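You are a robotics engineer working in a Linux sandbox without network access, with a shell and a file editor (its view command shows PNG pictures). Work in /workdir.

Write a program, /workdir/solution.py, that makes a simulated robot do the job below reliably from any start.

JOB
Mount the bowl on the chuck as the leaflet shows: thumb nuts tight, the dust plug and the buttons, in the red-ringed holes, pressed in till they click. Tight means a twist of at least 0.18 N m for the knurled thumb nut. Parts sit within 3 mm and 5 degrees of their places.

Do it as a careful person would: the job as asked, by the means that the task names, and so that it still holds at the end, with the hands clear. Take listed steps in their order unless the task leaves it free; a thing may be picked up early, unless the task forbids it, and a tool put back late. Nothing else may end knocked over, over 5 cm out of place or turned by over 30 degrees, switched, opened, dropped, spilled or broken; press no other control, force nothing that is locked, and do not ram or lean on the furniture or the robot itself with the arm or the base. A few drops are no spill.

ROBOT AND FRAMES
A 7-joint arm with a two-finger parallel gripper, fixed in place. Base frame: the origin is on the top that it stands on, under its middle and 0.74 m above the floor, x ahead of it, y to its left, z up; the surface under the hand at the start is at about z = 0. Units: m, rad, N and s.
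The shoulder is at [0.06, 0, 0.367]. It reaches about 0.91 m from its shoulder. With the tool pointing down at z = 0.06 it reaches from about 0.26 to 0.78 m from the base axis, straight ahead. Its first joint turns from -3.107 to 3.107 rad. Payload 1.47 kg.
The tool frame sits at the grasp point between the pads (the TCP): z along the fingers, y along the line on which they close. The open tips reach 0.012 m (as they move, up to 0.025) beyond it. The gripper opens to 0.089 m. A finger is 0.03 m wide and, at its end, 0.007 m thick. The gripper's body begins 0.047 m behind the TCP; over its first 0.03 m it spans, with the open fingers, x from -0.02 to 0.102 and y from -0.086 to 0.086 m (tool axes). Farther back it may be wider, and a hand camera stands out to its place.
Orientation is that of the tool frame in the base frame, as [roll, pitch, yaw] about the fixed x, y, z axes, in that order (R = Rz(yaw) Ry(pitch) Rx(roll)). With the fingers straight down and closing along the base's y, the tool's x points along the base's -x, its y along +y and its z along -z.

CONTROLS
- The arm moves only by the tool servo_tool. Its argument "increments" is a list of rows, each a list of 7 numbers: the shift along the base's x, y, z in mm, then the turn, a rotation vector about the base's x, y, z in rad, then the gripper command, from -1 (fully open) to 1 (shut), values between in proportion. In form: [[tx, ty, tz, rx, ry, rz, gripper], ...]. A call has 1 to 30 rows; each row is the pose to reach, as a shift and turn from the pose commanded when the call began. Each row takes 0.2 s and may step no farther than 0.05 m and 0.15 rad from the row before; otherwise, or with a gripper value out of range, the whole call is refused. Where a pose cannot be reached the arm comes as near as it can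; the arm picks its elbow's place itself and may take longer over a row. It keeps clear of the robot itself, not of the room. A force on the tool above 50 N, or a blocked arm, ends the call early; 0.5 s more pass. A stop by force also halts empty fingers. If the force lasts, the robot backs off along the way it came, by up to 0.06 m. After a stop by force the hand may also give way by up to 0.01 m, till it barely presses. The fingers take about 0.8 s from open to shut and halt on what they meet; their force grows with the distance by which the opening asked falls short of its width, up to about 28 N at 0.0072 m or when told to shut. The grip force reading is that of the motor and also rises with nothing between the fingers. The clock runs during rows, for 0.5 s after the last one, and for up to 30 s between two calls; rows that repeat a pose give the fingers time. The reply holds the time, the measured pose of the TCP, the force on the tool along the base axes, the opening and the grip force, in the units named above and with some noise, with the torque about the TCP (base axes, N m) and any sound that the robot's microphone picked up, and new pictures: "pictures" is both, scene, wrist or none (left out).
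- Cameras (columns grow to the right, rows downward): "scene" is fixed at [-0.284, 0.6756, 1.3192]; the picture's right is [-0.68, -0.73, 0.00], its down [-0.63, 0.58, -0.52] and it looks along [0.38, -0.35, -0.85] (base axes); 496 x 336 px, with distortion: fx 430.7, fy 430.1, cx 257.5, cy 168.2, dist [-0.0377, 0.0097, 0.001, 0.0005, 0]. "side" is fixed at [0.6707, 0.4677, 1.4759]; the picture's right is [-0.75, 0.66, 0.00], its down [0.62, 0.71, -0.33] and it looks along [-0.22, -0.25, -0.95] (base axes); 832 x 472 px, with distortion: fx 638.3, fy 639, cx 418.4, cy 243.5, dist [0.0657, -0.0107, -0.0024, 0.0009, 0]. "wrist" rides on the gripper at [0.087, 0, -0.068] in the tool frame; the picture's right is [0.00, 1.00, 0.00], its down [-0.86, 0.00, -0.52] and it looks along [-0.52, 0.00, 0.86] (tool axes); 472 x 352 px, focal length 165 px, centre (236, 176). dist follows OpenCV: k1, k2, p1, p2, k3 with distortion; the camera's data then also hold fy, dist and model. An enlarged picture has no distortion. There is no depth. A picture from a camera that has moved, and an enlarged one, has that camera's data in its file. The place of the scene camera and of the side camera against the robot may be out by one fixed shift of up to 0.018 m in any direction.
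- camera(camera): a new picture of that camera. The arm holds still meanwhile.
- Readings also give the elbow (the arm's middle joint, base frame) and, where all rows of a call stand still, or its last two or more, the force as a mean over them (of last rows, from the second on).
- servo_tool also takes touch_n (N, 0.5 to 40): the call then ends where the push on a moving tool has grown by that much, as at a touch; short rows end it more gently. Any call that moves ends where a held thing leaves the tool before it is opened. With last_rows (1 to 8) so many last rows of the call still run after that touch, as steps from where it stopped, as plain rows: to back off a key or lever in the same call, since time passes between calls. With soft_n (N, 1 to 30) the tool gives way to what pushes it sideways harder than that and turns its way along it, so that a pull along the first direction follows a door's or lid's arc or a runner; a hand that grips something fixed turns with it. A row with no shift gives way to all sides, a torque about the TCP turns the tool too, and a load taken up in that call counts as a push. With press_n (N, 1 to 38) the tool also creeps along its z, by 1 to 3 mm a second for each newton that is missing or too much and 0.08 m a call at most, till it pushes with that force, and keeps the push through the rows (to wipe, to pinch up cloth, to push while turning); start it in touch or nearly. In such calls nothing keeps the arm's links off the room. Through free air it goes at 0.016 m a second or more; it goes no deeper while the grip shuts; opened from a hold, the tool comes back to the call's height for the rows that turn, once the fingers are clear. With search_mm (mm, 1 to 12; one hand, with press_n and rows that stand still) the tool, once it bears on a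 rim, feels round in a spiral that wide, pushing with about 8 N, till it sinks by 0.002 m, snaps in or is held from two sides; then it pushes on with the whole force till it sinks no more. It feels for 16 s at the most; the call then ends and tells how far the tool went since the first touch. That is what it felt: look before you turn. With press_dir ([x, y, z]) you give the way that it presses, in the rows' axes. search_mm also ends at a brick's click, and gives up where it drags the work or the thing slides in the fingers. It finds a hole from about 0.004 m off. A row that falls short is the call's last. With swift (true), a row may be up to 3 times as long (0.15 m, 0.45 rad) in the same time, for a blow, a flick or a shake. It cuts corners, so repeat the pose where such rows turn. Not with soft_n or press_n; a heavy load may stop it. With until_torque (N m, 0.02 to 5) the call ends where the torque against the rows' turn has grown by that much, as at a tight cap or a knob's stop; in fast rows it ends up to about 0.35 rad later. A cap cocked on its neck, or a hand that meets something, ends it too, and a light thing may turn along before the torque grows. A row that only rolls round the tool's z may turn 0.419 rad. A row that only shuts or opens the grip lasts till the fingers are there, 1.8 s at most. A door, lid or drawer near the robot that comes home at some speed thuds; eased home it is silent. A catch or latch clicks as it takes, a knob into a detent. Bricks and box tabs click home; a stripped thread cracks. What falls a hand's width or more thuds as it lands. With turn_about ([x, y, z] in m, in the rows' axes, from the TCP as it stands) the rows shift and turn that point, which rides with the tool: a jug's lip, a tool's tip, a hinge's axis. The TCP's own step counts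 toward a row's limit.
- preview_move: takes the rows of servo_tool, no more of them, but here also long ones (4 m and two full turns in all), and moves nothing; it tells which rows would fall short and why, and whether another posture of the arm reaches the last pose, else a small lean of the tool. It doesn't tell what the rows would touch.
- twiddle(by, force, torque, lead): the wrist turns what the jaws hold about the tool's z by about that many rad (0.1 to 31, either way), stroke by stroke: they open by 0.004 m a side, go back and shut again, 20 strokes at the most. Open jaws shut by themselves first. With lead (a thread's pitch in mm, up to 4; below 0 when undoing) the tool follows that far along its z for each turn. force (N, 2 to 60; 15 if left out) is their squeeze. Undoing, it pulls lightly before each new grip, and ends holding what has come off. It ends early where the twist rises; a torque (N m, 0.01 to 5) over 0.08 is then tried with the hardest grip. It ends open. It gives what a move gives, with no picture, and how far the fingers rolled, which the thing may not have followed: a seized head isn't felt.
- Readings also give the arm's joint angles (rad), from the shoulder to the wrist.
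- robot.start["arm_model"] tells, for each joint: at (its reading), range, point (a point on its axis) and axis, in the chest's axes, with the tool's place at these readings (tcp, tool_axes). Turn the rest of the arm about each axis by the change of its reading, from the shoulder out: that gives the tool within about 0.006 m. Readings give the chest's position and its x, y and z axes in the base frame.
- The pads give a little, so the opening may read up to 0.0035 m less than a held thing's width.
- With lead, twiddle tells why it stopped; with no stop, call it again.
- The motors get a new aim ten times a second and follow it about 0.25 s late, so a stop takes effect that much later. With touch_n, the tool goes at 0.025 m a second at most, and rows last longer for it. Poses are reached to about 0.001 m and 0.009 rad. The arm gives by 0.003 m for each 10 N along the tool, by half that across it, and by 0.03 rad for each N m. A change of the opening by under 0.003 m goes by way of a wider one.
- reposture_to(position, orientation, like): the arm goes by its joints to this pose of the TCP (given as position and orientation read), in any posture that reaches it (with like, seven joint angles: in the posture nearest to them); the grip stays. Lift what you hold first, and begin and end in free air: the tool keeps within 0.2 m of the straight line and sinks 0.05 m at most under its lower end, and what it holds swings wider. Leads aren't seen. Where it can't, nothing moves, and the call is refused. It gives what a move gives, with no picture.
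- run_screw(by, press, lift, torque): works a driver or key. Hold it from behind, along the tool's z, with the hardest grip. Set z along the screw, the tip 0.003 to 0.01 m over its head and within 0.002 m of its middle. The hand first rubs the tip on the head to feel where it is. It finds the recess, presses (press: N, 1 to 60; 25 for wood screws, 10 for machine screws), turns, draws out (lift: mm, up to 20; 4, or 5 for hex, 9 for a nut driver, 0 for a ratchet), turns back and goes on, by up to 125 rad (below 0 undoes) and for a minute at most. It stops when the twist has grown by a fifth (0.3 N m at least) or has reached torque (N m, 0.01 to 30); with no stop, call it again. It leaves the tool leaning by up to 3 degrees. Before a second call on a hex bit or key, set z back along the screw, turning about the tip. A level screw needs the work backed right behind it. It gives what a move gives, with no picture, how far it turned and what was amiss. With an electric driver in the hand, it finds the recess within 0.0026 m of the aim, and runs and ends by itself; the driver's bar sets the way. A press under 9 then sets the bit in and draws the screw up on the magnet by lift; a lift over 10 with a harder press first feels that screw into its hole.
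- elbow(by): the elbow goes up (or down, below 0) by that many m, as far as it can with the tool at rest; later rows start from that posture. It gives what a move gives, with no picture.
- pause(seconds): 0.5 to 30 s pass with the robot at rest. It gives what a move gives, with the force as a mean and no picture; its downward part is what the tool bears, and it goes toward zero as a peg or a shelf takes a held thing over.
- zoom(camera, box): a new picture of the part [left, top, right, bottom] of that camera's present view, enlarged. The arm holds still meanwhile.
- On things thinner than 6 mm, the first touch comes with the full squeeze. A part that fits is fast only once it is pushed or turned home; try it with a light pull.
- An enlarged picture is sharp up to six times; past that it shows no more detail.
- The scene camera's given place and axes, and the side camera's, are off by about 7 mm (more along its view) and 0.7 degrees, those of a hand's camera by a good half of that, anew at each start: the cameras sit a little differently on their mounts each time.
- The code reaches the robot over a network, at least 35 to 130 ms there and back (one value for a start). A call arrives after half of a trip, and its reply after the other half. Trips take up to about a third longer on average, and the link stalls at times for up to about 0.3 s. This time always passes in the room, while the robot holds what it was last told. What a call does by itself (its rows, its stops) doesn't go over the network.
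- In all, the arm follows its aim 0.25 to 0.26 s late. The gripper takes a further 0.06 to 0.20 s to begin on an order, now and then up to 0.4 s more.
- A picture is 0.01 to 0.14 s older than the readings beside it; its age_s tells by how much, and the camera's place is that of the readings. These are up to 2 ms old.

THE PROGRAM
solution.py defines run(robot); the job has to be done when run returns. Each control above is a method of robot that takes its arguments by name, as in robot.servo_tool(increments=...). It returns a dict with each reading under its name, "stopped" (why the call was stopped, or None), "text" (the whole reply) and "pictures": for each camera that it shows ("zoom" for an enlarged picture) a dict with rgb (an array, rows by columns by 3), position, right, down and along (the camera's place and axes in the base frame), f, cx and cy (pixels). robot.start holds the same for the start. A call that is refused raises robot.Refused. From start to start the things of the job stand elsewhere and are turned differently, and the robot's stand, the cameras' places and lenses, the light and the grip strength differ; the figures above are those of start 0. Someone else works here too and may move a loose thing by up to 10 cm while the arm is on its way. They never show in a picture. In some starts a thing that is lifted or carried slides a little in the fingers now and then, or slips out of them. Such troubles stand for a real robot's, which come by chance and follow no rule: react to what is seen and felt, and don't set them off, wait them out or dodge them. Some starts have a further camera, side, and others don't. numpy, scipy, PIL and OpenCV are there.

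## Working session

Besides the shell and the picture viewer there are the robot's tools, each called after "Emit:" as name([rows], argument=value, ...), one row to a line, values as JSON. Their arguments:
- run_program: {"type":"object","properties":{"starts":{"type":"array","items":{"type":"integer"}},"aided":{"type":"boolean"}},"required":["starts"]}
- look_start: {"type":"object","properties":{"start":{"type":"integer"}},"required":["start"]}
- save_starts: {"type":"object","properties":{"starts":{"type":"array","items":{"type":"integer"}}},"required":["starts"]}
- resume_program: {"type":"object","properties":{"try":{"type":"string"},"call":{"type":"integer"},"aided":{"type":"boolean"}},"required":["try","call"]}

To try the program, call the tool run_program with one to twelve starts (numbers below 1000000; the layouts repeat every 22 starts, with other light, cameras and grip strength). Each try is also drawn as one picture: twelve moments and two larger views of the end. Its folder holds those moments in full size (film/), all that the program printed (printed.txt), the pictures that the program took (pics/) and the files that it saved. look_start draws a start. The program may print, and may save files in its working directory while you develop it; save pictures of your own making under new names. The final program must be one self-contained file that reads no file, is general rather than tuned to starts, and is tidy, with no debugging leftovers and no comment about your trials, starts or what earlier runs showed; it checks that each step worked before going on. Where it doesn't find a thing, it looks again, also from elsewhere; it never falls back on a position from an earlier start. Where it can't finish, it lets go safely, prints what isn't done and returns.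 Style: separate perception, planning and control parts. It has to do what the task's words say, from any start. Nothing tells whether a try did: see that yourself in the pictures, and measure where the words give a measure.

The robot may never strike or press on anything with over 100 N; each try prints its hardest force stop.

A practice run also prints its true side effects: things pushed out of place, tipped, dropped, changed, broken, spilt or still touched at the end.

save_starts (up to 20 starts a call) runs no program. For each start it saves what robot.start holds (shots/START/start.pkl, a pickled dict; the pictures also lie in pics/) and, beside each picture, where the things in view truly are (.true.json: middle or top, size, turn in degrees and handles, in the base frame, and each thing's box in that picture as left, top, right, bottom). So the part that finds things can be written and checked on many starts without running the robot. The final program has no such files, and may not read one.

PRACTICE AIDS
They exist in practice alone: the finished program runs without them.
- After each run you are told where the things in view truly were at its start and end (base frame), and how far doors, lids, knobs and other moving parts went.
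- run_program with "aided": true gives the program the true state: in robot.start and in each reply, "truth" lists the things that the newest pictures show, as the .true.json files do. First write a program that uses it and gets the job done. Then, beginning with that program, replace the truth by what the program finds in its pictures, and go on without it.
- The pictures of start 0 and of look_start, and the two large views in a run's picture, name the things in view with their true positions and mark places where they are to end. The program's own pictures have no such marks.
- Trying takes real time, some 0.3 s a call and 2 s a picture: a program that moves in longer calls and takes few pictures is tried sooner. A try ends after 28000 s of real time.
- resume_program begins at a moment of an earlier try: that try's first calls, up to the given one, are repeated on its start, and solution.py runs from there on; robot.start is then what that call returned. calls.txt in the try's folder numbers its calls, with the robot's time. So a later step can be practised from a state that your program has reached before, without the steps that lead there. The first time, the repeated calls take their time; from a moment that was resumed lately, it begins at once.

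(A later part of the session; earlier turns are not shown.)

```bash
cd /workdir && cat src/a_shapes.py src/d_arm.py
```

```text
"""Mount the bowl on the chuck as the leaflet shows.

The order of work is: dust plug, four jaws, four thumb nuts, eight buttons, bowl.
The file has four parts: shapes, perception, planning and control.
Poses are 4 x 4 matrices in the base frame; units are m, rad and N.
"""
import collections
import functools
import itertools
from dataclasses import dataclass, replace

import cv2
import numpy as np
from scipy.optimize import least_squares
from scipy.spatial.transform import Rotation

# =============================================================================
# Shapes: poses, solids, and the measures of the robot and of the parts
# =============================================================================

UP = np.array([0.0, 0.0, 1.0])


def pose(position=(0, 0, 0), rotvec=(0, 0, 0)):
    matrix = np.eye(4)
    matrix[:3, :3] = Rotation.from_rotvec(np.array(rotvec, float)).as_matrix()
    matrix[:3, 3] = position
    return matrix


def shift(x=0.0, y=0.0, z=0.0):
    return pose((x, y, z))


def spin(angle):
    return pose(rotvec=(0, 0, angle))


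def pitch(angle):
    return pose(rotvec=(0, angle, 0))


def apply(matrix, points):
    return np.asarray(points, float) @ matrix[:3, :3].T + matrix[:3, 3]


def wrap(angle):
    return (angle + np.pi) % (2 * np.pi) - np.pi


def polar(radius, angle):
    return np.stack([radius * np.cos(angle), radius * np.sin(angle)], -1)


def bearing(vector):
    return np.arctan2(vector[1], vector[0])


def pose_gap(start, goal):
    """Shift and rotation vector, in base axes, that lead from one pose to another."""
    turn = Rotation.from_matrix(goal[:3, :3] @ start[:3, :3].T).as_rotvec()
    return goal[:3, 3] - start[:3, 3], turn


def tool_down(heading, tilt=0.0):
    """Fingers down with the camera's side at `heading`; `tilt` swings the tips that way."""
    return spin(heading) @ pitch(-tilt) @ np.diag([1.0, -1.0, -1.0, 1.0])


def lathe(*profile):
    """Points on the circles of a turned shape, given as (radius, z) pairs."""
    angles = np.linspace(0, 2 * np.pi, 32, endpoint=False)
    return np.vstack([np.c_[polar(radius, angles), np.full(32, z)] for radius, z in profile])


def prism(corners, height):
    return np.array([(x, y, z) for x, y in corners for z in (0, height)])


class Solid:
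    """A box (three half sizes) or a cylinder along its z (radius and half length)."""

    def __init__(self, frame, half):
        self.frame, self.half = frame, np.array(half, float)
        self.inverse = np.linalg.inv(frame)
        self.top = frame[2, 3] + np.abs(frame[2, :3]) @ (half if len(half) == 3 else (half[0], *half))

    def distance(self, points):
        x, y, z = np.abs(self.inverse[:3, :3] @ np.reshape(points, (-1, 3)).T + self.inverse[:3, 3:])
        local = (x, y, z) if len(self.half) == 3 else (np.sqrt(x * x + y * y), z)
        beyond = np.array(local) - self.half[:, None]
        distance = np.sqrt((np.maximum(beyond, 0) ** 2).sum(0)) + np.minimum(beyond.max(0), 0)
        return distance.reshape(np.shape(points)[:-1])

    def outline(self):
        """Points whose convex hull is the solid, close enough together to be clipped."""
        if len(self.half) == 2:
            heights = np.linspace(-self.half[1], self.half[1], int(self.half[1] / 0.02) + 2)
            return apply(self.frame, lathe(*[(self.half[0], z) for z in heights]))
        ticks = [np.linspace(-half, half, int(half / 0.02) + 2) for half in self.half]
        return apply(self.frame, list(itertools.product(*ticks)))


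def box(frame, low, high):
    low, high = np.array(low), np.array(high)
    return Solid(frame @ shift(*(low + high) / 2), (high - low) / 2)


def cylinder(frame, radius, bottom, top):
    return Solid(frame @ shift(z=(bottom + top) / 2), (radius, (top - bottom) / 2))


# The robot.
ARM_FOOT = np.array([0.06, 0.0])
FULL_OPENING = 0.0889
PAD_HALF_WIDTH = 0.015
CAMERA_ON_TOOL = np.array([0.087, 0.0, -0.068])
PINCH = shift(z=0.018)
STAND = [
    box(shift(), (-0.137, -0.131, 0.06), (0.136, 0.216, 0.10)),
    cylinder(shift(), 0.125, 0.0, 0.06),
    cylinder(shift(*ARM_FOOT), 0.064, 0.10, 0.13),
    cylinder(shift(*ARM_FOOT), 0.052, 0.10, 0.28),
    cylinder(shift(-0.105, 0.18), 0.04, 0.10, 0.13),
    cylinder(shift(-0.105, 0.18), 0.023, 0.10, 0.82),
    cylinder(shift(-0.095, 0.18), 0.07, 0.80, 0.93),
]
# Balls that cover the arm when it points straight up: link, x, y, z, radius.
ARM_BALLS = np.array([
    (0, 0.06, 0, 0.30, 0.05), (0, 0.06, 0, 0.367, 0.056),
    (1, 0.06, 0.08, 0.367, 0.055), (1, 0.06, 0.08, 0.43, 0.05), (1, 0.06, 0.06, 0.485, 0.05),
    (1, 0.06, 0.01, 0.52, 0.05), (1, 0.06, 0, 0.57, 0.047),
    (2, 0.075, 0.01, 0.61, 0.05), (2, 0.1125, 0.025, 0.66, 0.052),
    (3, 0.1125, -0.075, 0.66, 0.056), (3, 0.08, -0.08, 0.71, 0.052),
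    (3, 0.045, -0.055, 0.755, 0.05), (3, 0.035, 0, 0.785, 0.045), (3, 0.035, 0, 0.83, 0.043),
    (4, 0.035, -0.01, 0.875, 0.04), (4, 0.035, -0.04, 0.915, 0.035),
    (4, 0.035, -0.055, 0.96, 0.035), (4, 0.035, -0.04, 1.0, 0.047),
    (5, 0.035, 0.02, 1.0, 0.05), (5, -0.041, 0, 0.99, 0.05), (5, -0.041, 0, 1.05, 0.047),
    (6, -0.041, 0, 1.09, 0.045),
])


def tip_reach(opening):
    """How far the fingertips stand beyond the TCP at this opening."""
    return 0.055 * np.sqrt(1 - ((opening - 0.018) / 0.11) ** 2) - 0.0299


def hand_balls(opening):
    """Balls (x, y, z, radius) that cover the gripper and its camera, in the tool frame."""
    tip, balls = tip_reach(opening), []
    for side in (-1, 1):
        for back, thick in ((0, 0.007), (0.008, 0.007), (0.016, 0.012), (0.026, 0.013), (0.038, 0.014)):
            for x, y in itertools.product(np.linspace(-PAD_HALF_WIDTH, PAD_HALF_WIDTH, 4), (0, thick)):
                balls.append((x, side * (opening / 2 + y), tip - back, 0))
        balls.append((0, side * (opening / 2 + 0.014), tip - 0.048, 0.015))
        balls.append((0, side * (opening / 2 + 0.028), tip - 0.064, 0.016))
        balls.append((0, side * (opening / 4 + 0.034), tip / 2 - 0.075, 0.017))
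        balls.append((0, side * 0.02, -0.067, 0.022))
        balls.append((0, side * 0.022, -0.10, 0.034))
    balls += [(0, 0, -0.13, 0.04), (0.055, 0, -0.11, 0.022)]
    balls += [(x, y, z, 0.014) for x, z in ((0.075, -0.066), (0.094, -0.08), (0.085, -0.095))
              for y in (-0.011, 0.011)]
    return np.array(balls)


def hand_pieces(opening):
    """Convex sets of points that cover what the hand camera sees of the gripper."""
    balls, cube = hand_balls(opening), np.array(list(itertools.product((-1, 1), repeat=3)))
    corners = balls[:, None, :3] + np.maximum(0.85 * balls[:, None, 3:], 0.0015) * cube
    fingers = [corners[(balls[:, 3] == 0) & (side * balls[:, 1] > 0)].reshape(-1, 3) for side in (-1, 1)]
    return fingers + list(corners[(balls[:, 3] > 0) & (balls[:, 0] == 0)])


# The chuck, about its middle on the table, with x along a slide.
BOARD_RADIUS, BOARD_TOP = 0.125, 0.016
SCREW_CIRCLE, SCREW_HEAD = 0.110, 0.004
CHUCK_FACE, SLIDE_TOP, JAW_TOP = 0.080, 0.088, 0.098
PIN_AT, STUD_AT, STUD_TOP = 0.024, 0.046, 0.110


def chuck_solids(frame):
    """The chuck without any of the loose parts."""
    solids = [cylinder(frame, BOARD_RADIUS, 0, BOARD_TOP), cylinder(frame, 0.058, 0, CHUCK_FACE)]
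    for quarter in range(4):
        slide = frame @ spin(quarter * np.pi / 2)
        solids += [box(slide, (0.017, -0.011, 0.07), (0.063, 0.011, SLIDE_TOP)),
                   cylinder(slide @ shift(STUD_AT), 0.004, SLIDE_TOP, STUD_TOP),
                   cylinder(slide @ shift(0.108), 0.011, 0, SLIDE_TOP)]
    return solids


LEAFLET_WIDTH = 0.45


def leaflet_solids(frame):
    """The tent card; its frame lies in the middle of the front foot, with x leading into it."""
    half = LEAFLET_WIDTH / 2 + 0.01
    return [box(frame @ pitch(0.55), (0, -half, 0), (0.06, half, 0.32)),
            box(frame, (0.11, -half, 0), (0.22, half, 0.17))]


@dataclass(eq=False)
class Kind:
    """A sort of loose thing. Its frame has z up as it is to be mounted, and z = 0 at its foot."""

    name: str
    count: int
    surface: str
    pieces: list                  # convex sets of points
    width: float = 0.0            # between the fingers
    tips_at: float = 0.0          # height of the fingertips in the grasp
    leans: tuple = (0.0,)         # tilts of the tool with which it can be mounted
    is_round: bool = True
    topples: bool = False
    taper: float = 0.0            # slope of its side
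    clicks: bool = False
    lead_in: float = 0.0          # how far over its seat it first meets the chuck

    @property
    def height(self):
        return max(piece[:, 2].max() for piece in self.pieces)

    @property
    def radius(self):
        return max(np.linalg.norm(piece[:, :2], axis=1).max() for piece in self.pieces)

    def rest(self, stance):
        """Its pose over the spot where it rests; lying, its top points along x."""
        if stance == "upright":
            return shift()
        if stance == "inverted":
            return shift(z=self.height) @ pitch(np.pi)
        lying = pitch(np.pi / 2 - self.taper) @ shift(z=-self.pieces[-1][:, 2].mean())
        return shift(z=-apply(lying, self.pieces[-1])[:, 2].min()) @ lying

    def solids(self, frame):
        if self.is_round:
            return [cylinder(frame, piece[:, 0].max(), piece[:, 2].min(), piece[:, 2].max())
                    for piece in self.pieces]
        return [box(frame, piece.min(0), piece.max(0)) for piece in self.pieces]


# A jaw's frame lies at the middle of its outline, with x from the tongue outward.
JAW_AT = 0.069
JAW_HOLES = np.r_[[(PIN_AT, 0), (STUD_AT, 0)],
                  [polar(radius, side * np.pi / 8) for radius in (0.0895, 0.0735, 0.1055) for side in (-1, 1)]]
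JAW_HOLES = np.c_[JAW_HOLES - (JAW_AT, 0), np.full(8, 0.010)]
RED_HOLES = JAW_HOLES[2:4]
JAW_TONGUE = np.array([(0.016, -0.011), (0.02, -0.015), (0.06, -0.015), (0.06, 0.015), (0.02, 0.015), (0.016, 0.011)])
JAW_PLATE = np.r_[[(0.06, 0.0436), (0.06, -0.0436)], polar(0.122, np.radians(np.arange(-36, 37, 9)))]

PLUG_STEM, BUTTON_PIN, THREAD_PITCH = 0.012, 0.009, 0.0015
HOLE_RADIUS, RING_RADIUS = 0.0033, 0.00625
LEANS = (0.0, 0.2, -0.2, 0.35, -0.35, 0.5)
PLUG = Kind("dust plug", 1, "red", width=0.025, tips_at=0.025, leans=LEANS, topples=True, clicks=True, lead_in=PLUG_STEM, pieces=[
    lathe((0.0075, 0), (0.0088, 0.002), (0.0088, 0.012)), lathe((0.0125, 0.012), (0.0125, 0.040))])
JAW = Kind("jaw", 4, "steel", width=0.030, tips_at=0.002, leans=LEANS[:5], is_round=False, lead_in=STUD_TOP - SLIDE_TOP, pieces=[
    prism(JAW_TONGUE - (JAW_AT, 0), 0.010), prism(JAW_PLATE - (JAW_AT, 0), 0.010)])
NUT = Kind("thumb nut", 4, "brass", width=0.026, tips_at=0.007, topples=True, lead_in=STUD_TOP - JAW_TOP, pieces=[
    lathe((0.0055, 0), (0.0127, 0.005)), lathe((0.0127, 0.005), (0.0127, 0.017), (0.012, 0.018))])
BUTTON = Kind("button", 8, "black", width=0.0185, tips_at=0.0135, leans=LEANS, topples=True, taper=0.05, clicks=True, lead_in=BUTTON_PIN, pieces=[
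    lathe((0.002, 0), (0.003, 0.001), (0.003, 0.009)),
    lathe((0.0086, 0.009), (0.0088, 0.012), (0.0095, 0.0265), (0.008, 0.029))])
BOWL = Kind("bowl", 1, "cherry", width=0.050, tips_at=0.0605, leans=LEANS, lead_in=0.02, pieces=[
    lathe((0.078, 0), (0.0772, 0.015), (0.0705, 0.03)), lathe((0.0705, 0.03), (0.055, 0.046)),
    lathe((0.055, 0.046), (0.025, 0.059)), lathe((0.025, 0.059), (0.025, 0.070))])
PEG_BOARD = Kind("peg board", 1, "wood", is_round=False, pieces=[
    prism(itertools.product((-0.128, 0.128), (-0.048, 0.048)), 0.018)])
KINDS = (PLUG, JAW, NUT, BUTTON, BOWL, PEG_BOARD)


@dataclass(eq=False)
class Thing:
    """A loose thing as last seen: the spot where it rests, and how."""

    kind: Kind
    spot: np.ndarray
    stance: str = "upright"
    blur: float = 1.0             # size of a pixel at the thing, in the picture that placed it
    failures: int = 0
    moves: int = 0                # how often it was put elsewhere without being turned

    @property
    def frame(self):
        return self.spot @ self.kind.rest(self.stance)

    @property
    def heading(self):
        return bearing(self.spot[:, 0])

    @property
    def middle(self):
        return apply(self.frame, (0, 0, self.kind.height / 2))

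    def adopt(self, sighting):
        self.spot, self.stance, self.blur = sighting.spot, sighting.stance, sighting.blur

    def pieces(self):
        return [apply(self.frame, piece) for piece in self.kind.pieces]

    def solids(self):
        return self.kind.solids(self.frame)


def seats_on(chuck):
    """Every part where it belongs on the chuck, in the leaflet's order."""
    slides = [chuck @ spin(quarter * np.pi / 2) for quarter in range(4)]
    jaws = [slide @ shift(JAW_AT, 0, SLIDE_TOP) for slide in slides]
    return ([Thing(PLUG, chuck @ shift(z=CHUCK_FACE - PLUG_STEM))]
            + [Thing(JAW, jaw) for jaw in jaws]
            + [Thing(NUT, slide @ shift(STUD_AT, 0, JAW_TOP)) for slide in slides]
            + [Thing(BUTTON, jaw @ shift(*hole - BUTTON_PIN * UP)) for jaw in jaws for hole in RED_HOLES]
            + [Thing(BOWL, chuck @ shift(z=JAW_TOP))])


# =============================================================================
# Control: the arm's motions, the hand camera, and the steps of the job
# =============================================================================

class Setback(Exception):
    """A step went wrong in a way that calls for a new look and another try."""


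class Stuck(Exception):
    """The job cannot go on."""


class Arm:
    """The robot's controls in terms of tool poses and gripper openings.

    `tool` is the measured pose, and `aim` the commanded one, from which the rows of a call count."""

    def __init__(self, robot):
        self.robot = robot
        self.chain = Chain(robot.start)
        self.asked_opening = FULL_OPENING
        self.clicks = 0
        self.note(robot.start)
        self.aim = self.tool

    def note(self, reply):
        self.tool = pose(reply["position"], Rotation.from_euler("xyz", reply["orientation"]).as_rotvec())
        self.posture = np.array(reply["joint angles"])
        self.opening = reply["grip_width"]
        self.clicks += any(sound in str(reply.get("heard")) for sound in ("snap", "click"))
        return reply

    def _arrived(self, reply, goal):
        """Notes the reply to a move, and tells whether the tool got to its goal."""
        self.note(reply)
        miss = np.linalg.norm(pose_gap(self.tool, goal)[0])
        self.aim = self.tool if reply["stopped"] or miss > 0.003 else goal
        return not reply["stopped"] and miss < 0.006

    def _rows(self, tools, **options):
        command = float(np.clip(1 - 2 * self.asked_opening / FULL_OPENING, -1, 1))
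        gaps = [pose_gap(self.aim, tool) for tool in tools]
        rows = [[*map(float, 1000 * move), *map(float, turn), command] for move, turn in gaps]
        return self.robot.servo_tool(increments=rows, **options)

    def move(self, goal, step=0.03, **options):
        """Moves the tool in a straight line; tells whether it got there without being stopped."""
        start, (move, turn) = self.aim, pose_gap(self.aim, goal)
        count = int(max(np.linalg.norm(move) / step, np.linalg.norm(turn) / 0.12)) + 1
        tools = [pose(start[:3, 3] + share * move, share * turn) @ shift(*-start[:3, 3]) @ start
                 for share in np.arange(1, count + 1) / count]
        calls = [tools[first:first + 30] for first in range(0, count, 30)]
        return all(self._arrived(self._rows(rows, **options), rows[-1]) for rows in calls)

    def rise_to(self, height, step=0.01):
        return self.tool[2, 3] > height or self.move(shift(z=height - self.tool[2, 3]) @ self.aim, step)

    def swing(self, posture, halvings=3):
        """Goes to a posture by the joints, in shorter legs if need be; tells whether it got there."""
        tool = self.chain.tool_poses(posture)[0]
        angles = Rotation.from_matrix(tool[:3, :3]).as_euler("xyz")
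        try:
            reply = self.robot.reposture_to(position=tool[:3, 3].tolist(), orientation=angles.tolist(),
                                            like=posture.tolist())
        except self.robot.Refused:
            if not halvings:
                return self.move(tool)
            return all(self.swing(stop, halvings - 1) for stop in ((self.posture + posture) / 2, posture))
        return self._arrived(reply, tool)

    def open_to(self, opening):
        if opening != self.asked_opening:
            self.asked_opening = opening
            self.note(self._rows([self.aim] * (1 if opening else 2)))

    def shut(self):
        self.open_to(0.0)

    def holds(self, width):
        return width - 0.0045 < self.opening < width + 0.002

    def feel_for_hole(self, force, search_mm):
        """Feels round in a spiral till what the tool holds sinks, and presses that down."""
        self.note(self._rows([self.aim] * 5, press_n=force, press_dir=[0, 0, -1], search_mm=search_mm))
        self.aim = self.tool

    def twiddle(self, by, lead, torque):
        """Turns what is between the fingers; gives the reply."""
        reply = self.note(self.robot.twiddle(by=by, lead=lead, torque=torque))
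        self.aim, self.asked_opening = self.tool, self.opening
        return reply


class Eye:
    """The hand camera. Its pose is reckoned from the tool's, and corrected by its seat on the hand."""

    def __init__(self, robot, arm):
        self.robot, self.arm = robot, arm
        self.lens = View(robot.start["pictures"]["wrist"])
        self.mount = np.linalg.inv(arm.tool) @ self.lens.given
        self.seat = np.eye(4)

    def _take(self, centre, zoom):
        half = self.lens.size / 2 / zoom
        centre = np.clip(centre, half, self.lens.size - half)
        reply = self.robot.zoom(camera="wrist", box=np.r_[centre - half, centre + half].tolist())
        if "position" in reply:
            self.arm.note(reply)
        view = View(reply["pictures"]["zoom"], self.lens)
        view.given = self.arm.tool @ self.mount
        view.hand = [apply(self.arm.tool, piece) for piece in hand_pieces(self.arm.opening)]
        return self.corrected(view)

    def corrected(self, view):
        view.frame = view.given @ self.seat
        view.hidden = view.silhouette([solid.outline() for solid in STAND] + view.hand)
        return view

    def halves(self):
        """The two halves of the view ahead of the fingers."""
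        return [self._take((x, 0), 1.68) for x in (0, self.lens.size[0])]

    def close_up(self, point, radius):
        """A picture that just shows this much round a point."""
        frame = self.arm.tool @ self.mount @ self.seat
        distance = np.linalg.norm(point - frame[:3, 3])
        zoom = self.lens.size[1] / 2 / self.lens.focal[0] * distance / radius
        return self._take(self.lens.project(point, frame), np.clip(zoom, 1, 6))
```

```bash
cd /workdir && cat src/b_view.py src/b_view2.py
```

```text
# =============================================================================
# Perception: pictures, the table, the chuck and the loose parts
# =============================================================================

PURPLE = np.array([0.13, 0.09])  # log(red / green) and log(blue / green) of the table in white light


class View:
    """One picture with its camera, and its colours as they would be in white light.

    `like` is an earlier view by the same camera, which tells its colour cast and brightness.
    Pixel coordinates count from the picture's corner, not from the first pixel's middle."""

    def __init__(self, picture, like=None):
        rgb = np.asarray(picture["rgb"], np.uint8)
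        self.focal = np.array([picture["f"], picture.get("fy", picture["f"])], float)
        self.centre = np.array([picture["cx"], picture["cy"]], float)
        if picture.get("dist") is not None:
            lens = np.diag([*self.focal, 1])
            lens[:2, 2] = self.centre - 0.5
            rgb = cv2.undistort(rgb, lens, np.array(picture["dist"], float))
        axes = np.array([picture["right"], picture["down"], picture["along"]], float).T
        self.given = pose(picture["position"], Rotation.from_matrix(axes).as_rotvec())
        self.frame = self.given
        self.rgb = rgb
        self.size = np.array(rgb.shape[1::-1])
        logs = np.log(cv2.GaussianBlur(rgb.astype(np.float32), (0, 0), 1.0) + 4)
        tint, light = logs[..., [0, 2]] - logs[..., 1:2], logs.mean(2)
        if like is None:
            purple = (tint.sum(2) > 0.14) & (np.abs(tint - PURPLE).max(2) < 0.2) & (light > 3.6)
            self.cast, self.level = np.median(tint[purple], 0) - PURPLE if purple.any() else np.zeros(2), 4.4
        else:
            self.cast, self.level = like.cast, like.level
        red, blue = np.moveaxis(tint - self.cast.astype(np.float32), -1, 0)
        purplish = red + 0.5 * blue > 0.085
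        self.table = purplish & (blue > -0.1) & (red > 0.05) & (red < 0.36)
        if self.table.mean() > 0.1:
            self.level = np.median(light[self.table])
        self.light = light - self.level
        grey = ~purplish & (blue > -0.27) & (red > -0.12)
        yellow, brass = (blue < -0.33) & (red < 0.3 - 0.6 * blue), red < -0.36 * blue
        self.surfaces = {
            "black": grey & (self.light < -0.28),
            "steel": grey & (self.light > -0.28),
            "red": (red > 0.5) & ~yellow,
            "brass": yellow & brass | (rgb[..., :2].min(2) > 235),
            "wood": yellow & ~brass & (red < 0.4),
            "cherry": yellow & ~brass & (red > 0.37),
        }
        self.red, self.blue = red, blue
        self.hand = []
        self.hidden = np.zeros(light.shape, bool)

    def likeness(self, surface):
        """How much each pixel looks like the surface, from 0 to 1. In the shade, brass looks like wood."""
        shaded = self.surfaces["wood"] | self.surfaces["cherry"] if surface == "brass" else False
        return np.maximum(self.surfaces[surface], 0.8 * shaded)

    @property
    def position(self):
        return self.frame[:3, 3]

    def project(self, points, frame=None):
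        frame = self.frame if frame is None else frame
        local = (np.asarray(points, float) - frame[:3, 3]) @ frame[:3, :3]
        return self.centre + self.focal * local[..., :2] / np.maximum(local[..., 2:], 1e-3)

    def rays(self, pixels):
        flat = (np.asarray(pixels, float) - self.centre) / self.focal
        return flat @ self.frame[:3, :2].T + self.frame[:3, 2]

    def on_level(self, pixels, height):
        """Where the pixels' rays meet the level plane at this height."""
        rays = self.rays(pixels)
        return self.position + rays * (height - self.position[2]) / np.minimum(rays[..., 2:], -1e-6)

    def depth(self, points):
        return (points - self.position) @ self.frame[:3, 2]

    def pixel_size(self, point):
        """The width of a pixel at this point."""
        return self.depth(point) / self.focal[0]

    def shows(self, point, border=0.0):
        pixel = self.project(point)
        return self.depth(point) > 0.02 and (pixel > border).all() and (pixel < self.size - border).all()

    def silhouette(self, pieces):
        """The mask of pixels that these convex sets of points cover."""
        outlines = [self.project(piece[self.depth(piece) > 0.015]) - 0.5 for piece in pieces]
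        return fill(self.table.shape, outlines) > 0.5

    def sample(self, image, points, outside=0.0):
        """The image's values where a two-dimensional array of points shows."""
        pixels = np.clip(self.project(points) - 0.5, -1e4, 1e4).astype(np.float32)
        return cv2.remap(image.astype(np.float32), pixels, None, cv2.INTER_LINEAR, borderValue=outside)


def fill(shape, outlines):
    """A picture that is 1 within the convex hulls of the given sets of pixels, else 0."""
    canvas = np.zeros(shape, np.uint8)
    for outline in outlines:
        if len(outline) > 2:
            hull = cv2.convexHull(np.round(np.clip(outline, -2e4, 2e4) * 16).astype(np.int32))
            cv2.fillConvexPoly(canvas, hull, 1, cv2.LINE_8, 4)
    return canvas.astype(np.float32)


def peak_offset(scores, row, column):
    """The fraction of a cell, as (columns, rows), by which the scores' true peak lies off this cell."""
    around = np.pad(scores, 1, "reflect")[row:row + 3, column:column + 3]
    return np.array([(a - c) / (2 * (a - 2 * b + c) - 1e-9) for a, b, c in (around[1], around[:, 1])])


def level_grid(frame, half, step):
    """A square array of points in the frame's xy plane; rows follow y, columns x."""
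    ticks = np.arange(-round(half / step), round(half / step) + 1) * step
    x, y = np.meshgrid(ticks, ticks)
    return apply(frame, np.stack([x, y, np.zeros_like(x)], -1))


def blobs(mask, least=1):
    """The connected parts of a mask that have at least so many pixels."""
    count, labels, stats, _ = cv2.connectedComponentsWithStats(mask.astype(np.uint8))
    return [labels == label for label in range(1, count) if stats[label, cv2.CC_STAT_AREA] >= least]


def opened(mask, size):
    kernel = cv2.getStructuringElement(cv2.MORPH_ELLIPSE, (size, size))
    return cv2.morphologyEx(mask.astype(np.uint8), cv2.MORPH_OPEN, kernel) > 0


def widened(mask, pixels):
    return cv2.dilate(mask.astype(np.uint8), np.ones((2 * pixels + 1, 2 * pixels + 1))) > 0


class TableMap:
    """Where the pictures have shown the bare table top, and the outline that this gives."""

    STEP = 0.005

    def __init__(self, views):
        self.points = level_grid(shift(0.2, 0), 1.0, self.STEP)
        self.bare = np.zeros(self.points.shape[:2], bool)
        for view in views:
            self.note(view)
        patches = self.points[np.any(blobs(self.bare, 400), 0)][:, :2].astype(np.float32)
        self.outline = cv2.boxPoints(cv2.minAreaRect(patches)).astype(float)

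    def note(self, view):
        self.bare |= opened(view.sample(view.table, self.points) > 0.5, 5)

    def edges(self):
        """The outline's sides as (outward normal, offset)."""
        sides = []
        for first, second in zip(self.outline, np.roll(self.outline, 1, 0)):
            normal = (first + second) / 2 - self.outline.mean(0)
            normal /= np.linalg.norm(normal)
            sides.append((normal, normal @ first))
        return sides

    def walls(self):
        """The sides that must not be crossed: all but the one at which the robot stands."""
        return sorted(self.edges(), key=lambda side: side[1] - side[0] @ ARM_FOOT)[1:]

    def inside(self, points):
        """How far within the outline the points lie."""
        return np.min([offset - np.asarray(points)[..., :2] @ normal for normal, offset in self.edges()], 0)


def spots(view, image, frame, radius, leeway, least=0.6, bore=0.0):
    """Round spots, or rings with a bore, in which the image is higher than around them, in the frame's xy plane.

    Gives (likeness, middle) of those within the leeway of the frame's origin, the best first."""
    step, margin = radius / 8, 13
    points = level_grid(frame, leeway + margin * step, step)
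    ticks = np.arange(-margin, margin + 1)
    outward = np.hypot(*np.meshgrid(ticks, ticks))
    disc = np.clip((9 - outward) / 2, 0, 1) - np.clip((bore / step + 1 - outward) / 2, 0, 1) * (bore > 0)
    likeness = cv2.matchTemplate(view.sample(image, points), disc.astype(np.float32), cv2.TM_CCOEFF_NORMED)
    shown = view.sample(~view.hidden, points) > 0.99
    shown = cv2.erode(shown.astype(np.uint8), np.ones((19, 19)))[margin:-margin, margin:-margin] > 0
    peaks = (likeness == cv2.dilate(likeness, np.ones((9, 9)))) & (likeness > least) & shown
    found = []
    for row, column in np.argwhere(peaks[1:-1, 1:-1]) + 1:
        offset = peak_offset(likeness, row, column) * step
        found.append((likeness[row, column], points[row + margin, column + margin] + frame[:3, :2] @ offset))
    return sorted(found, key=lambda spot: -spot[0])


def find_chuck(views, table):
    """The rough middle of the chuck's round wooden board, or None."""
    points = table.points + BOARD_TOP * UP
    seen = np.sum([view.sample(~view.hidden, points) for view in views], 0)
    wood = np.sum([view.sample(view.surfaces["wood"], points) for view in views], 0)
    wood = wood / np.maximum(seen, 1) * (table.inside(points) > 0)
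    radius = np.linalg.norm(level_grid(shift(), 0.16, table.STEP), axis=-1)
    board, around = (radius > 0.07) & (radius < 0.12), (radius > 0.13) & (radius < 0.15)
    score = cv2.filter2D(wood, -1, board / board.sum() - around / around.sum())
    return points[np.unravel_index(score.argmax(), score.shape)][:2] if score.max() > 0.55 else None


def calibrate(views, middle):
    """Fits the chuck's pose and the hand camera's seat to the screw heads on the chuck's board.

    Gives the chuck's frame (x along a slide) and the correction of the camera, or None."""
    sightings = []
    for view in views:
        metal = view.rgb[..., 2].astype(float) - view.rgb[..., 0]
        for _, point in spots(view, metal, shift(*middle, BOARD_TOP), SCREW_HEAD, 0.13, 0.7):
            if abs(np.linalg.norm(point[:2] - middle) - SCREW_CIRCLE) < 0.016:
                sightings.append((view, view.project(point), bearing(point[:2] - middle)))
    if len(sightings) < 10:
        return None
    angles = np.array([angle for *_, angle in sightings])
    first = np.angle(np.exp(4j * angles).sum()) / 4
    quarters = np.round((angles - first) / (np.pi / 2)) * np.pi / 2

    def misfit(values):
        seat = pose(values[:3], values[3:6])
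        heads = np.c_[values[6:8] + polar(SCREW_CIRCLE, values[9] + quarters), np.full(len(angles), values[8])]
        errors = [view.project(head, view.given @ seat) - pixel for (view, pixel, _), head in zip(sightings, heads)]
        return np.r_[np.ravel(errors), values[:6] * 10, (values[8] - BOARD_TOP) * 100]

    fit = least_squares(misfit, [0, 0, 0, 0, 0, 0, *middle, BOARD_TOP, first], loss="cauchy", f_scale=0.5,
                        x_scale=0.001)
    errors = np.linalg.norm(fit.fun[:2 * len(angles)].reshape(-1, 2), axis=1)
    if (errors < 0.8).sum() < 10:
        return None
    return shift(*fit.x[6:8]) @ spin(fit.x[9] - np.pi / 4), pose(fit.x[:3], fit.x[3:6])


def find_leaflet(views, table):
    """The frame of the leaflet's front foot, or None: paper that hides the table, with bare table round it."""
    paper = np.any([view.sample(view.surfaces["steel"] & ~view.hidden, table.points) > 0.5 for view in views], 0)
    on_table = table.inside(table.points) > 0
    evidence = np.where(table.bare, -1.0, np.where(paper, 1.0, 0.5) * on_table).astype(np.float32)
    grid, best = level_grid(shift(), 0.28, table.STEP), (0.6, None)
    for heading in np.radians(np.arange(0, 360, 2)):
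        depth, across, _ = np.moveaxis(np.abs(apply(spin(-heading) @ shift(*-polar(0.08, heading)), grid)), -1, 0)
        front = apply(spin(-heading), grid)[..., 0] < 0.08
        card = (depth < 0.08) & (across < LEAFLET_WIDTH / 2 - 0.005)
        around = (depth < 0.1) & (across < LEAFLET_WIDTH / 2 + 0.015) & front & ~card
        score = cv2.filter2D(evidence, -1, 0.7 * card / card.sum() - 0.3 * around / around.sum())
        score[(table.points[..., :2] - ARM_FOOT) @ polar(1, heading) < 0.3] = -1
        if score.max() > best[0]:
            best = score.max(), shift(*table.points[np.unravel_index(score.argmax(), score.shape)]) @ spin(heading)
    return best[1]


Fit = collections.namedtuple("Fit", "thing area match")


def fit_silhouette(views, guess, stance, headings, leeway, step):
    """Fits a thing's outline to the views, trying each heading at all places near the guess.

    The fit's match is 1 where all that the outline covers has the thing's colour, and -1 on the bare table;
    its area is the match times the outline's area."""
    kind = guess.kind
    centre = guess.spot[:3, 3] + UP * min(kind.height, 0.03) / 2
    half = np.hypot(kind.radius, kind.height / 2) + 0.7 * kind.height
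    points = level_grid(shift(*centre), half + leeway, step)
    size, fits = 2 * round(half / step) + 1, []
    maps = [view.sample((view.likeness(kind.surface) - view.table) * ~view.hidden, points) for view in views]
    for heading in headings:
        trial = Thing(kind, shift(*guess.spot[:3, 3]) @ spin(heading), stance)
        shadows = [fill((size, size), [(view.on_level(view.project(piece), centre[2]) - centre)[:, :2] / step
                                       + size // 2 for piece in trial.pieces()]) for view in views]
        score = sum(cv2.matchTemplate(weights, shadow, cv2.TM_CCORR) for weights, shadow in zip(maps, shadows))
        score = cv2.GaussianBlur(score, (0, 0), 1.0)
        row, column = np.unravel_index(score.argmax(), score.shape)
        trial.spot = shift(*((column, row) + peak_offset(score, row, column) - (len(score) - 1) / 2) * step) @ trial.spot
        fits.append(Fit(trial, score.max() * step ** 2, score.max() / sum(shadow.sum() for shadow in shadows)))
    return max(fits, key=lambda fit: fit.area)


def measure(views, guess, leeway, fine=True):
    """Finds the place and the stance of a thing near the guess; gives a Thing and its match."""
    kind, step = guess.kind, guess.kind.radius / 25
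    circle = np.radians(np.arange(0, 360, 10))
    fits = [fit_silhouette(views, guess, "upright", [0] if kind.is_round else circle, leeway, step)]
    if kind.topples:
        lying = fit_silhouette(views, guess, "lying", circle[::2], leeway, step)
        fits += [lying, fit_silhouette(views, lying.thing, "lying", [lying.thing.heading + np.pi], 0.005, step)]
        if kind is not NUT:
            fits.append(fit_silhouette(views, guess, "inverted", [0], leeway, step))

    def refined(fit):
        for spread in (0.17, 0.04) if fine else (0.09,):
            thing = fit.thing
            turns = np.zeros(1) if kind.is_round and thing.stance != "lying" else np.linspace(-spread, spread, 7)
            fit = fit_silhouette(views, thing, thing.stance, thing.heading + turns, 6 * step,
                                 min(step / 2, 0.0005) if fine else step)
        return fit

    most = max(fit.area for fit in fits)
    thing, _, match = max((refined(fit) for fit in fits if fit.area >= most - 0.1 * abs(most)), key=lambda fit: fit.area)
    if kind is NUT and thing.stance == "upright" and fine and shows_cone(views, thing):
        thing, _, match = refined(Fit(replace(thing, stance="inverted"), 0, 0))
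    thing.blur = min(view.pixel_size(thing.middle) for view in views)
    return thing, match


def shows_cone(views, nut):
    """Whether a standing nut has its cone up: seen aslant, the table then shows closer behind its bore."""
    shares = []
    for view in views:
        bores = spots(view, -view.light, nut.spot @ shift(z=NUT.height), 0.0036, 0.005, 0.5)
        sight = nut.middle - view.position
        if bores and np.linalg.norm(sight[:2]) > 0.35 * abs(sight[2]):
            behind = bores[0][1] + np.c_[polar(0.011, bearing(sight) + np.linspace(-0.5, 0.5, 9)), np.zeros(9)]
            shares.append(view.sample(view.table, behind[None]).mean())
    return bool(shares) and np.mean(shares) > 0.5


def detect(view, table, masked):
    """The loose things that a view shows on the table, outside the masked pixels."""
    things = []
    for kind in KINDS:
        mask = view.surfaces[kind.surface]
        if kind is BUTTON:
            mask = mask | view.surfaces["steel"]
        mask = opened(mask & ~masked, 3)
        count, labels, stats, centres = cv2.connectedComponentsWithStats(mask.astype(np.uint8))
        for label in range(1, count):
            area, pixel = stats[label, cv2.CC_STAT_AREA], centres[label] + 0.5
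            point = view.on_level(pixel, kind.height / 2)
            if area < 12 or table.inside(point) < 0.005 or not 0.3 < area / disc_area(view, point, kind) < 4:
                continue
            thing = Thing(kind, shift(*point[:2]), blur=view.pixel_size(point))
            expected, blob = view.silhouette(thing.pieces()).sum(), labels == label
            rim = widened(blob, 4) & ~widened(blob, 2)
            if not (0.4 if kind.topples else 0.6) < area / expected < 2.2 or view.table[rim].mean() < 0.35:
                continue
            if kind is BUTTON and np.median(view.light[blob]) > -0.2:
                continue
            if not view.shows(point, min(0.8 * kind.radius, 0.03) / thing.blur):
                continue
            if not kind.topples:
                thing, match = measure([view], thing, 0.04, fine=False)
                if match < 0.62:
                    continue
            things.append(thing)
    return things


def disc_area(view, point, kind):
    return np.pi * (0.8 * kind.radius / view.pixel_size(point)) ** 2


def red_rings(view, jaw, leeway):
    """The middles of the red rings that show on a jaw with about this frame."""
    redness = np.clip(view.red, 0.1, 0.6)
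    rings = []
    for hole in RED_HOLES:
        found = spots(view, redness, jaw @ shift(*hole), RING_RADIUS, leeway, bore=HOLE_RADIUS + 0.0005)
        rings.append(found[0][1] if found else None)
    return rings


def coverage(view, thing):
    """How much of a thing's outline, as far as the view shows it, has its colour."""
    outline = view.silhouette(thing.pieces()) & ~view.hidden
    return view.likeness(thing.kind.surface)[outline].sum() / max(outline.sum(), 1)


class Scene:
    """What is known of the table and of all that stands on it."""

    def __init__(self, table, fixed):
        self.table, self.fixed = table, fixed
        self.things, self.mounted = [], []

    def solids(self, without=None):
        others = [thing for thing in self.things + self.mounted if thing is not without]
        return self.fixed + [solid for thing in others for solid in thing.solids()]

    def loose(self, kind):
        return [thing for thing in self.things if thing.kind is kind]

    def note(self, view):
        """Forgets the things whose place the view shows bare, and adds those that it shows."""
        self.table.note(view)
        self.things = [thing for thing in self.things if bare_share(view, thing) < 0.7]
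        known = self.fixed + [solid for thing in self.mounted for solid in thing.solids()]
        masked = widened(view.hidden, 2) | view.silhouette([solid.outline() for solid in known])
        for new in detect(view, self.table, masked):
            same = [thing for thing in self.loose(new.kind)
                    if np.linalg.norm(thing.spot[:2, 3] - new.spot[:2, 3]) < max(0.018, 0.7 * new.kind.radius)]
            if not same:
                self.things.append(new)
            elif new.blur < same[0].blur:
                same[0].adopt(new)

    def unseen(self):
        """A mask over the table's map: places not seen bare, with no known thing on them."""
        points = self.table.points
        mask = ~self.table.bare & (self.table.inside(points) > 0.01)
        mask &= np.linalg.norm(points[..., :2] - ARM_FOOT, axis=-1) < 0.92
        for solid in self.solids() + STAND:
            mask[mask] = solid.distance(points[mask]) > 0.012
        return opened(mask, 3)


def bare_share(view, thing):
    """How much of the thing's outline shows the bare table; 0 if the view can't tell."""
    if not view.shows(thing.middle, 5) or view.pixel_size(thing.middle) > thing.kind.radius / 4:
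        return 0.0
    outline = view.silhouette(thing.pieces())
    return (view.table & outline & ~view.hidden).sum() / max(outline.sum(), 1)


def slid(tool, amounts):
    """The motion of a part that slides between the pads: along the tool's x and z, and about its y."""
    return tool @ shift(amounts[0], 0, amounts[1]) @ PINCH @ pitch(amounts[2]) @ np.linalg.inv(tool @ PINCH)


def round_part_in_hand(view, kind, tool, frame):
    """The frame of a held round part, which may have sunk along its axis or tipped from the given one."""
    likeness = view.likeness(kind.surface)
    weights = np.where(likeness > 0, likeness, -0.6 * (view.light > -0.9)) * ~view.hidden
    area = view.silhouette([apply(frame, piece) for piece in kind.pieces]).sum()

    def moved(steps):
        return slid(tool, (0, 0, 0.02 * steps[1])) @ frame @ shift(z=0.0005 * steps[0])

    @functools.cache
    def score(steps):
        outline = view.silhouette([apply(moved(steps), piece) for piece in kind.pieces])
        return weights[outline].sum() / area - 0.006 * abs(steps[1])

    best = (0, 0)
    for stride in (4, 4, 4, 4, 4, 4, 2, 2, 1, 1):
        best = max((tuple(np.add(best, step)) for step in itertools.product((0, -stride, stride), repeat=2)), key=score)
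    return moved(best)


def jaw_in_hand(view, tool, frame):
    """The frame of a held jaw, fitted to its red rings and the holes in its tongue; None if they don't show."""
    for sag in (0, 0.15, -0.15, 0.3, -0.3, 0.45, -0.45, 0.6, -0.6, 0.8, -0.8):
        guess = slid(tool, (0, 0, sag)) @ frame
        marks = list(zip(RED_HOLES, red_rings(view, guess, 0.012)))
        for hole in JAW_HOLES[:2]:
            found = spots(view, -view.light, guess @ shift(*hole), HOLE_RADIUS, 0.008, 0.7)
            marks += [(hole, point) for _, point in found[:1]]
        marks = [(hole, view.project(point)) for hole, point in marks if point is not None]
        if len(marks) < 2:
            continue
        holes, pixels = map(np.array, zip(*marks))

        def misfit(amounts):
            errors = view.project(apply(slid(tool, amounts) @ frame, holes)) - pixels
            return np.r_[errors.ravel() * view.pixel_size(tool[:3, 3]), amounts * (0.3, 0.2, 0.003)]

        fit = least_squares(misfit, (0, 0, sag), x_scale=(0.001, 0.001, 0.02))
        if np.abs(fit.fun[:-3]).max() < 0.002:
            return slid(tool, fit.x) @ frame
    return None
```

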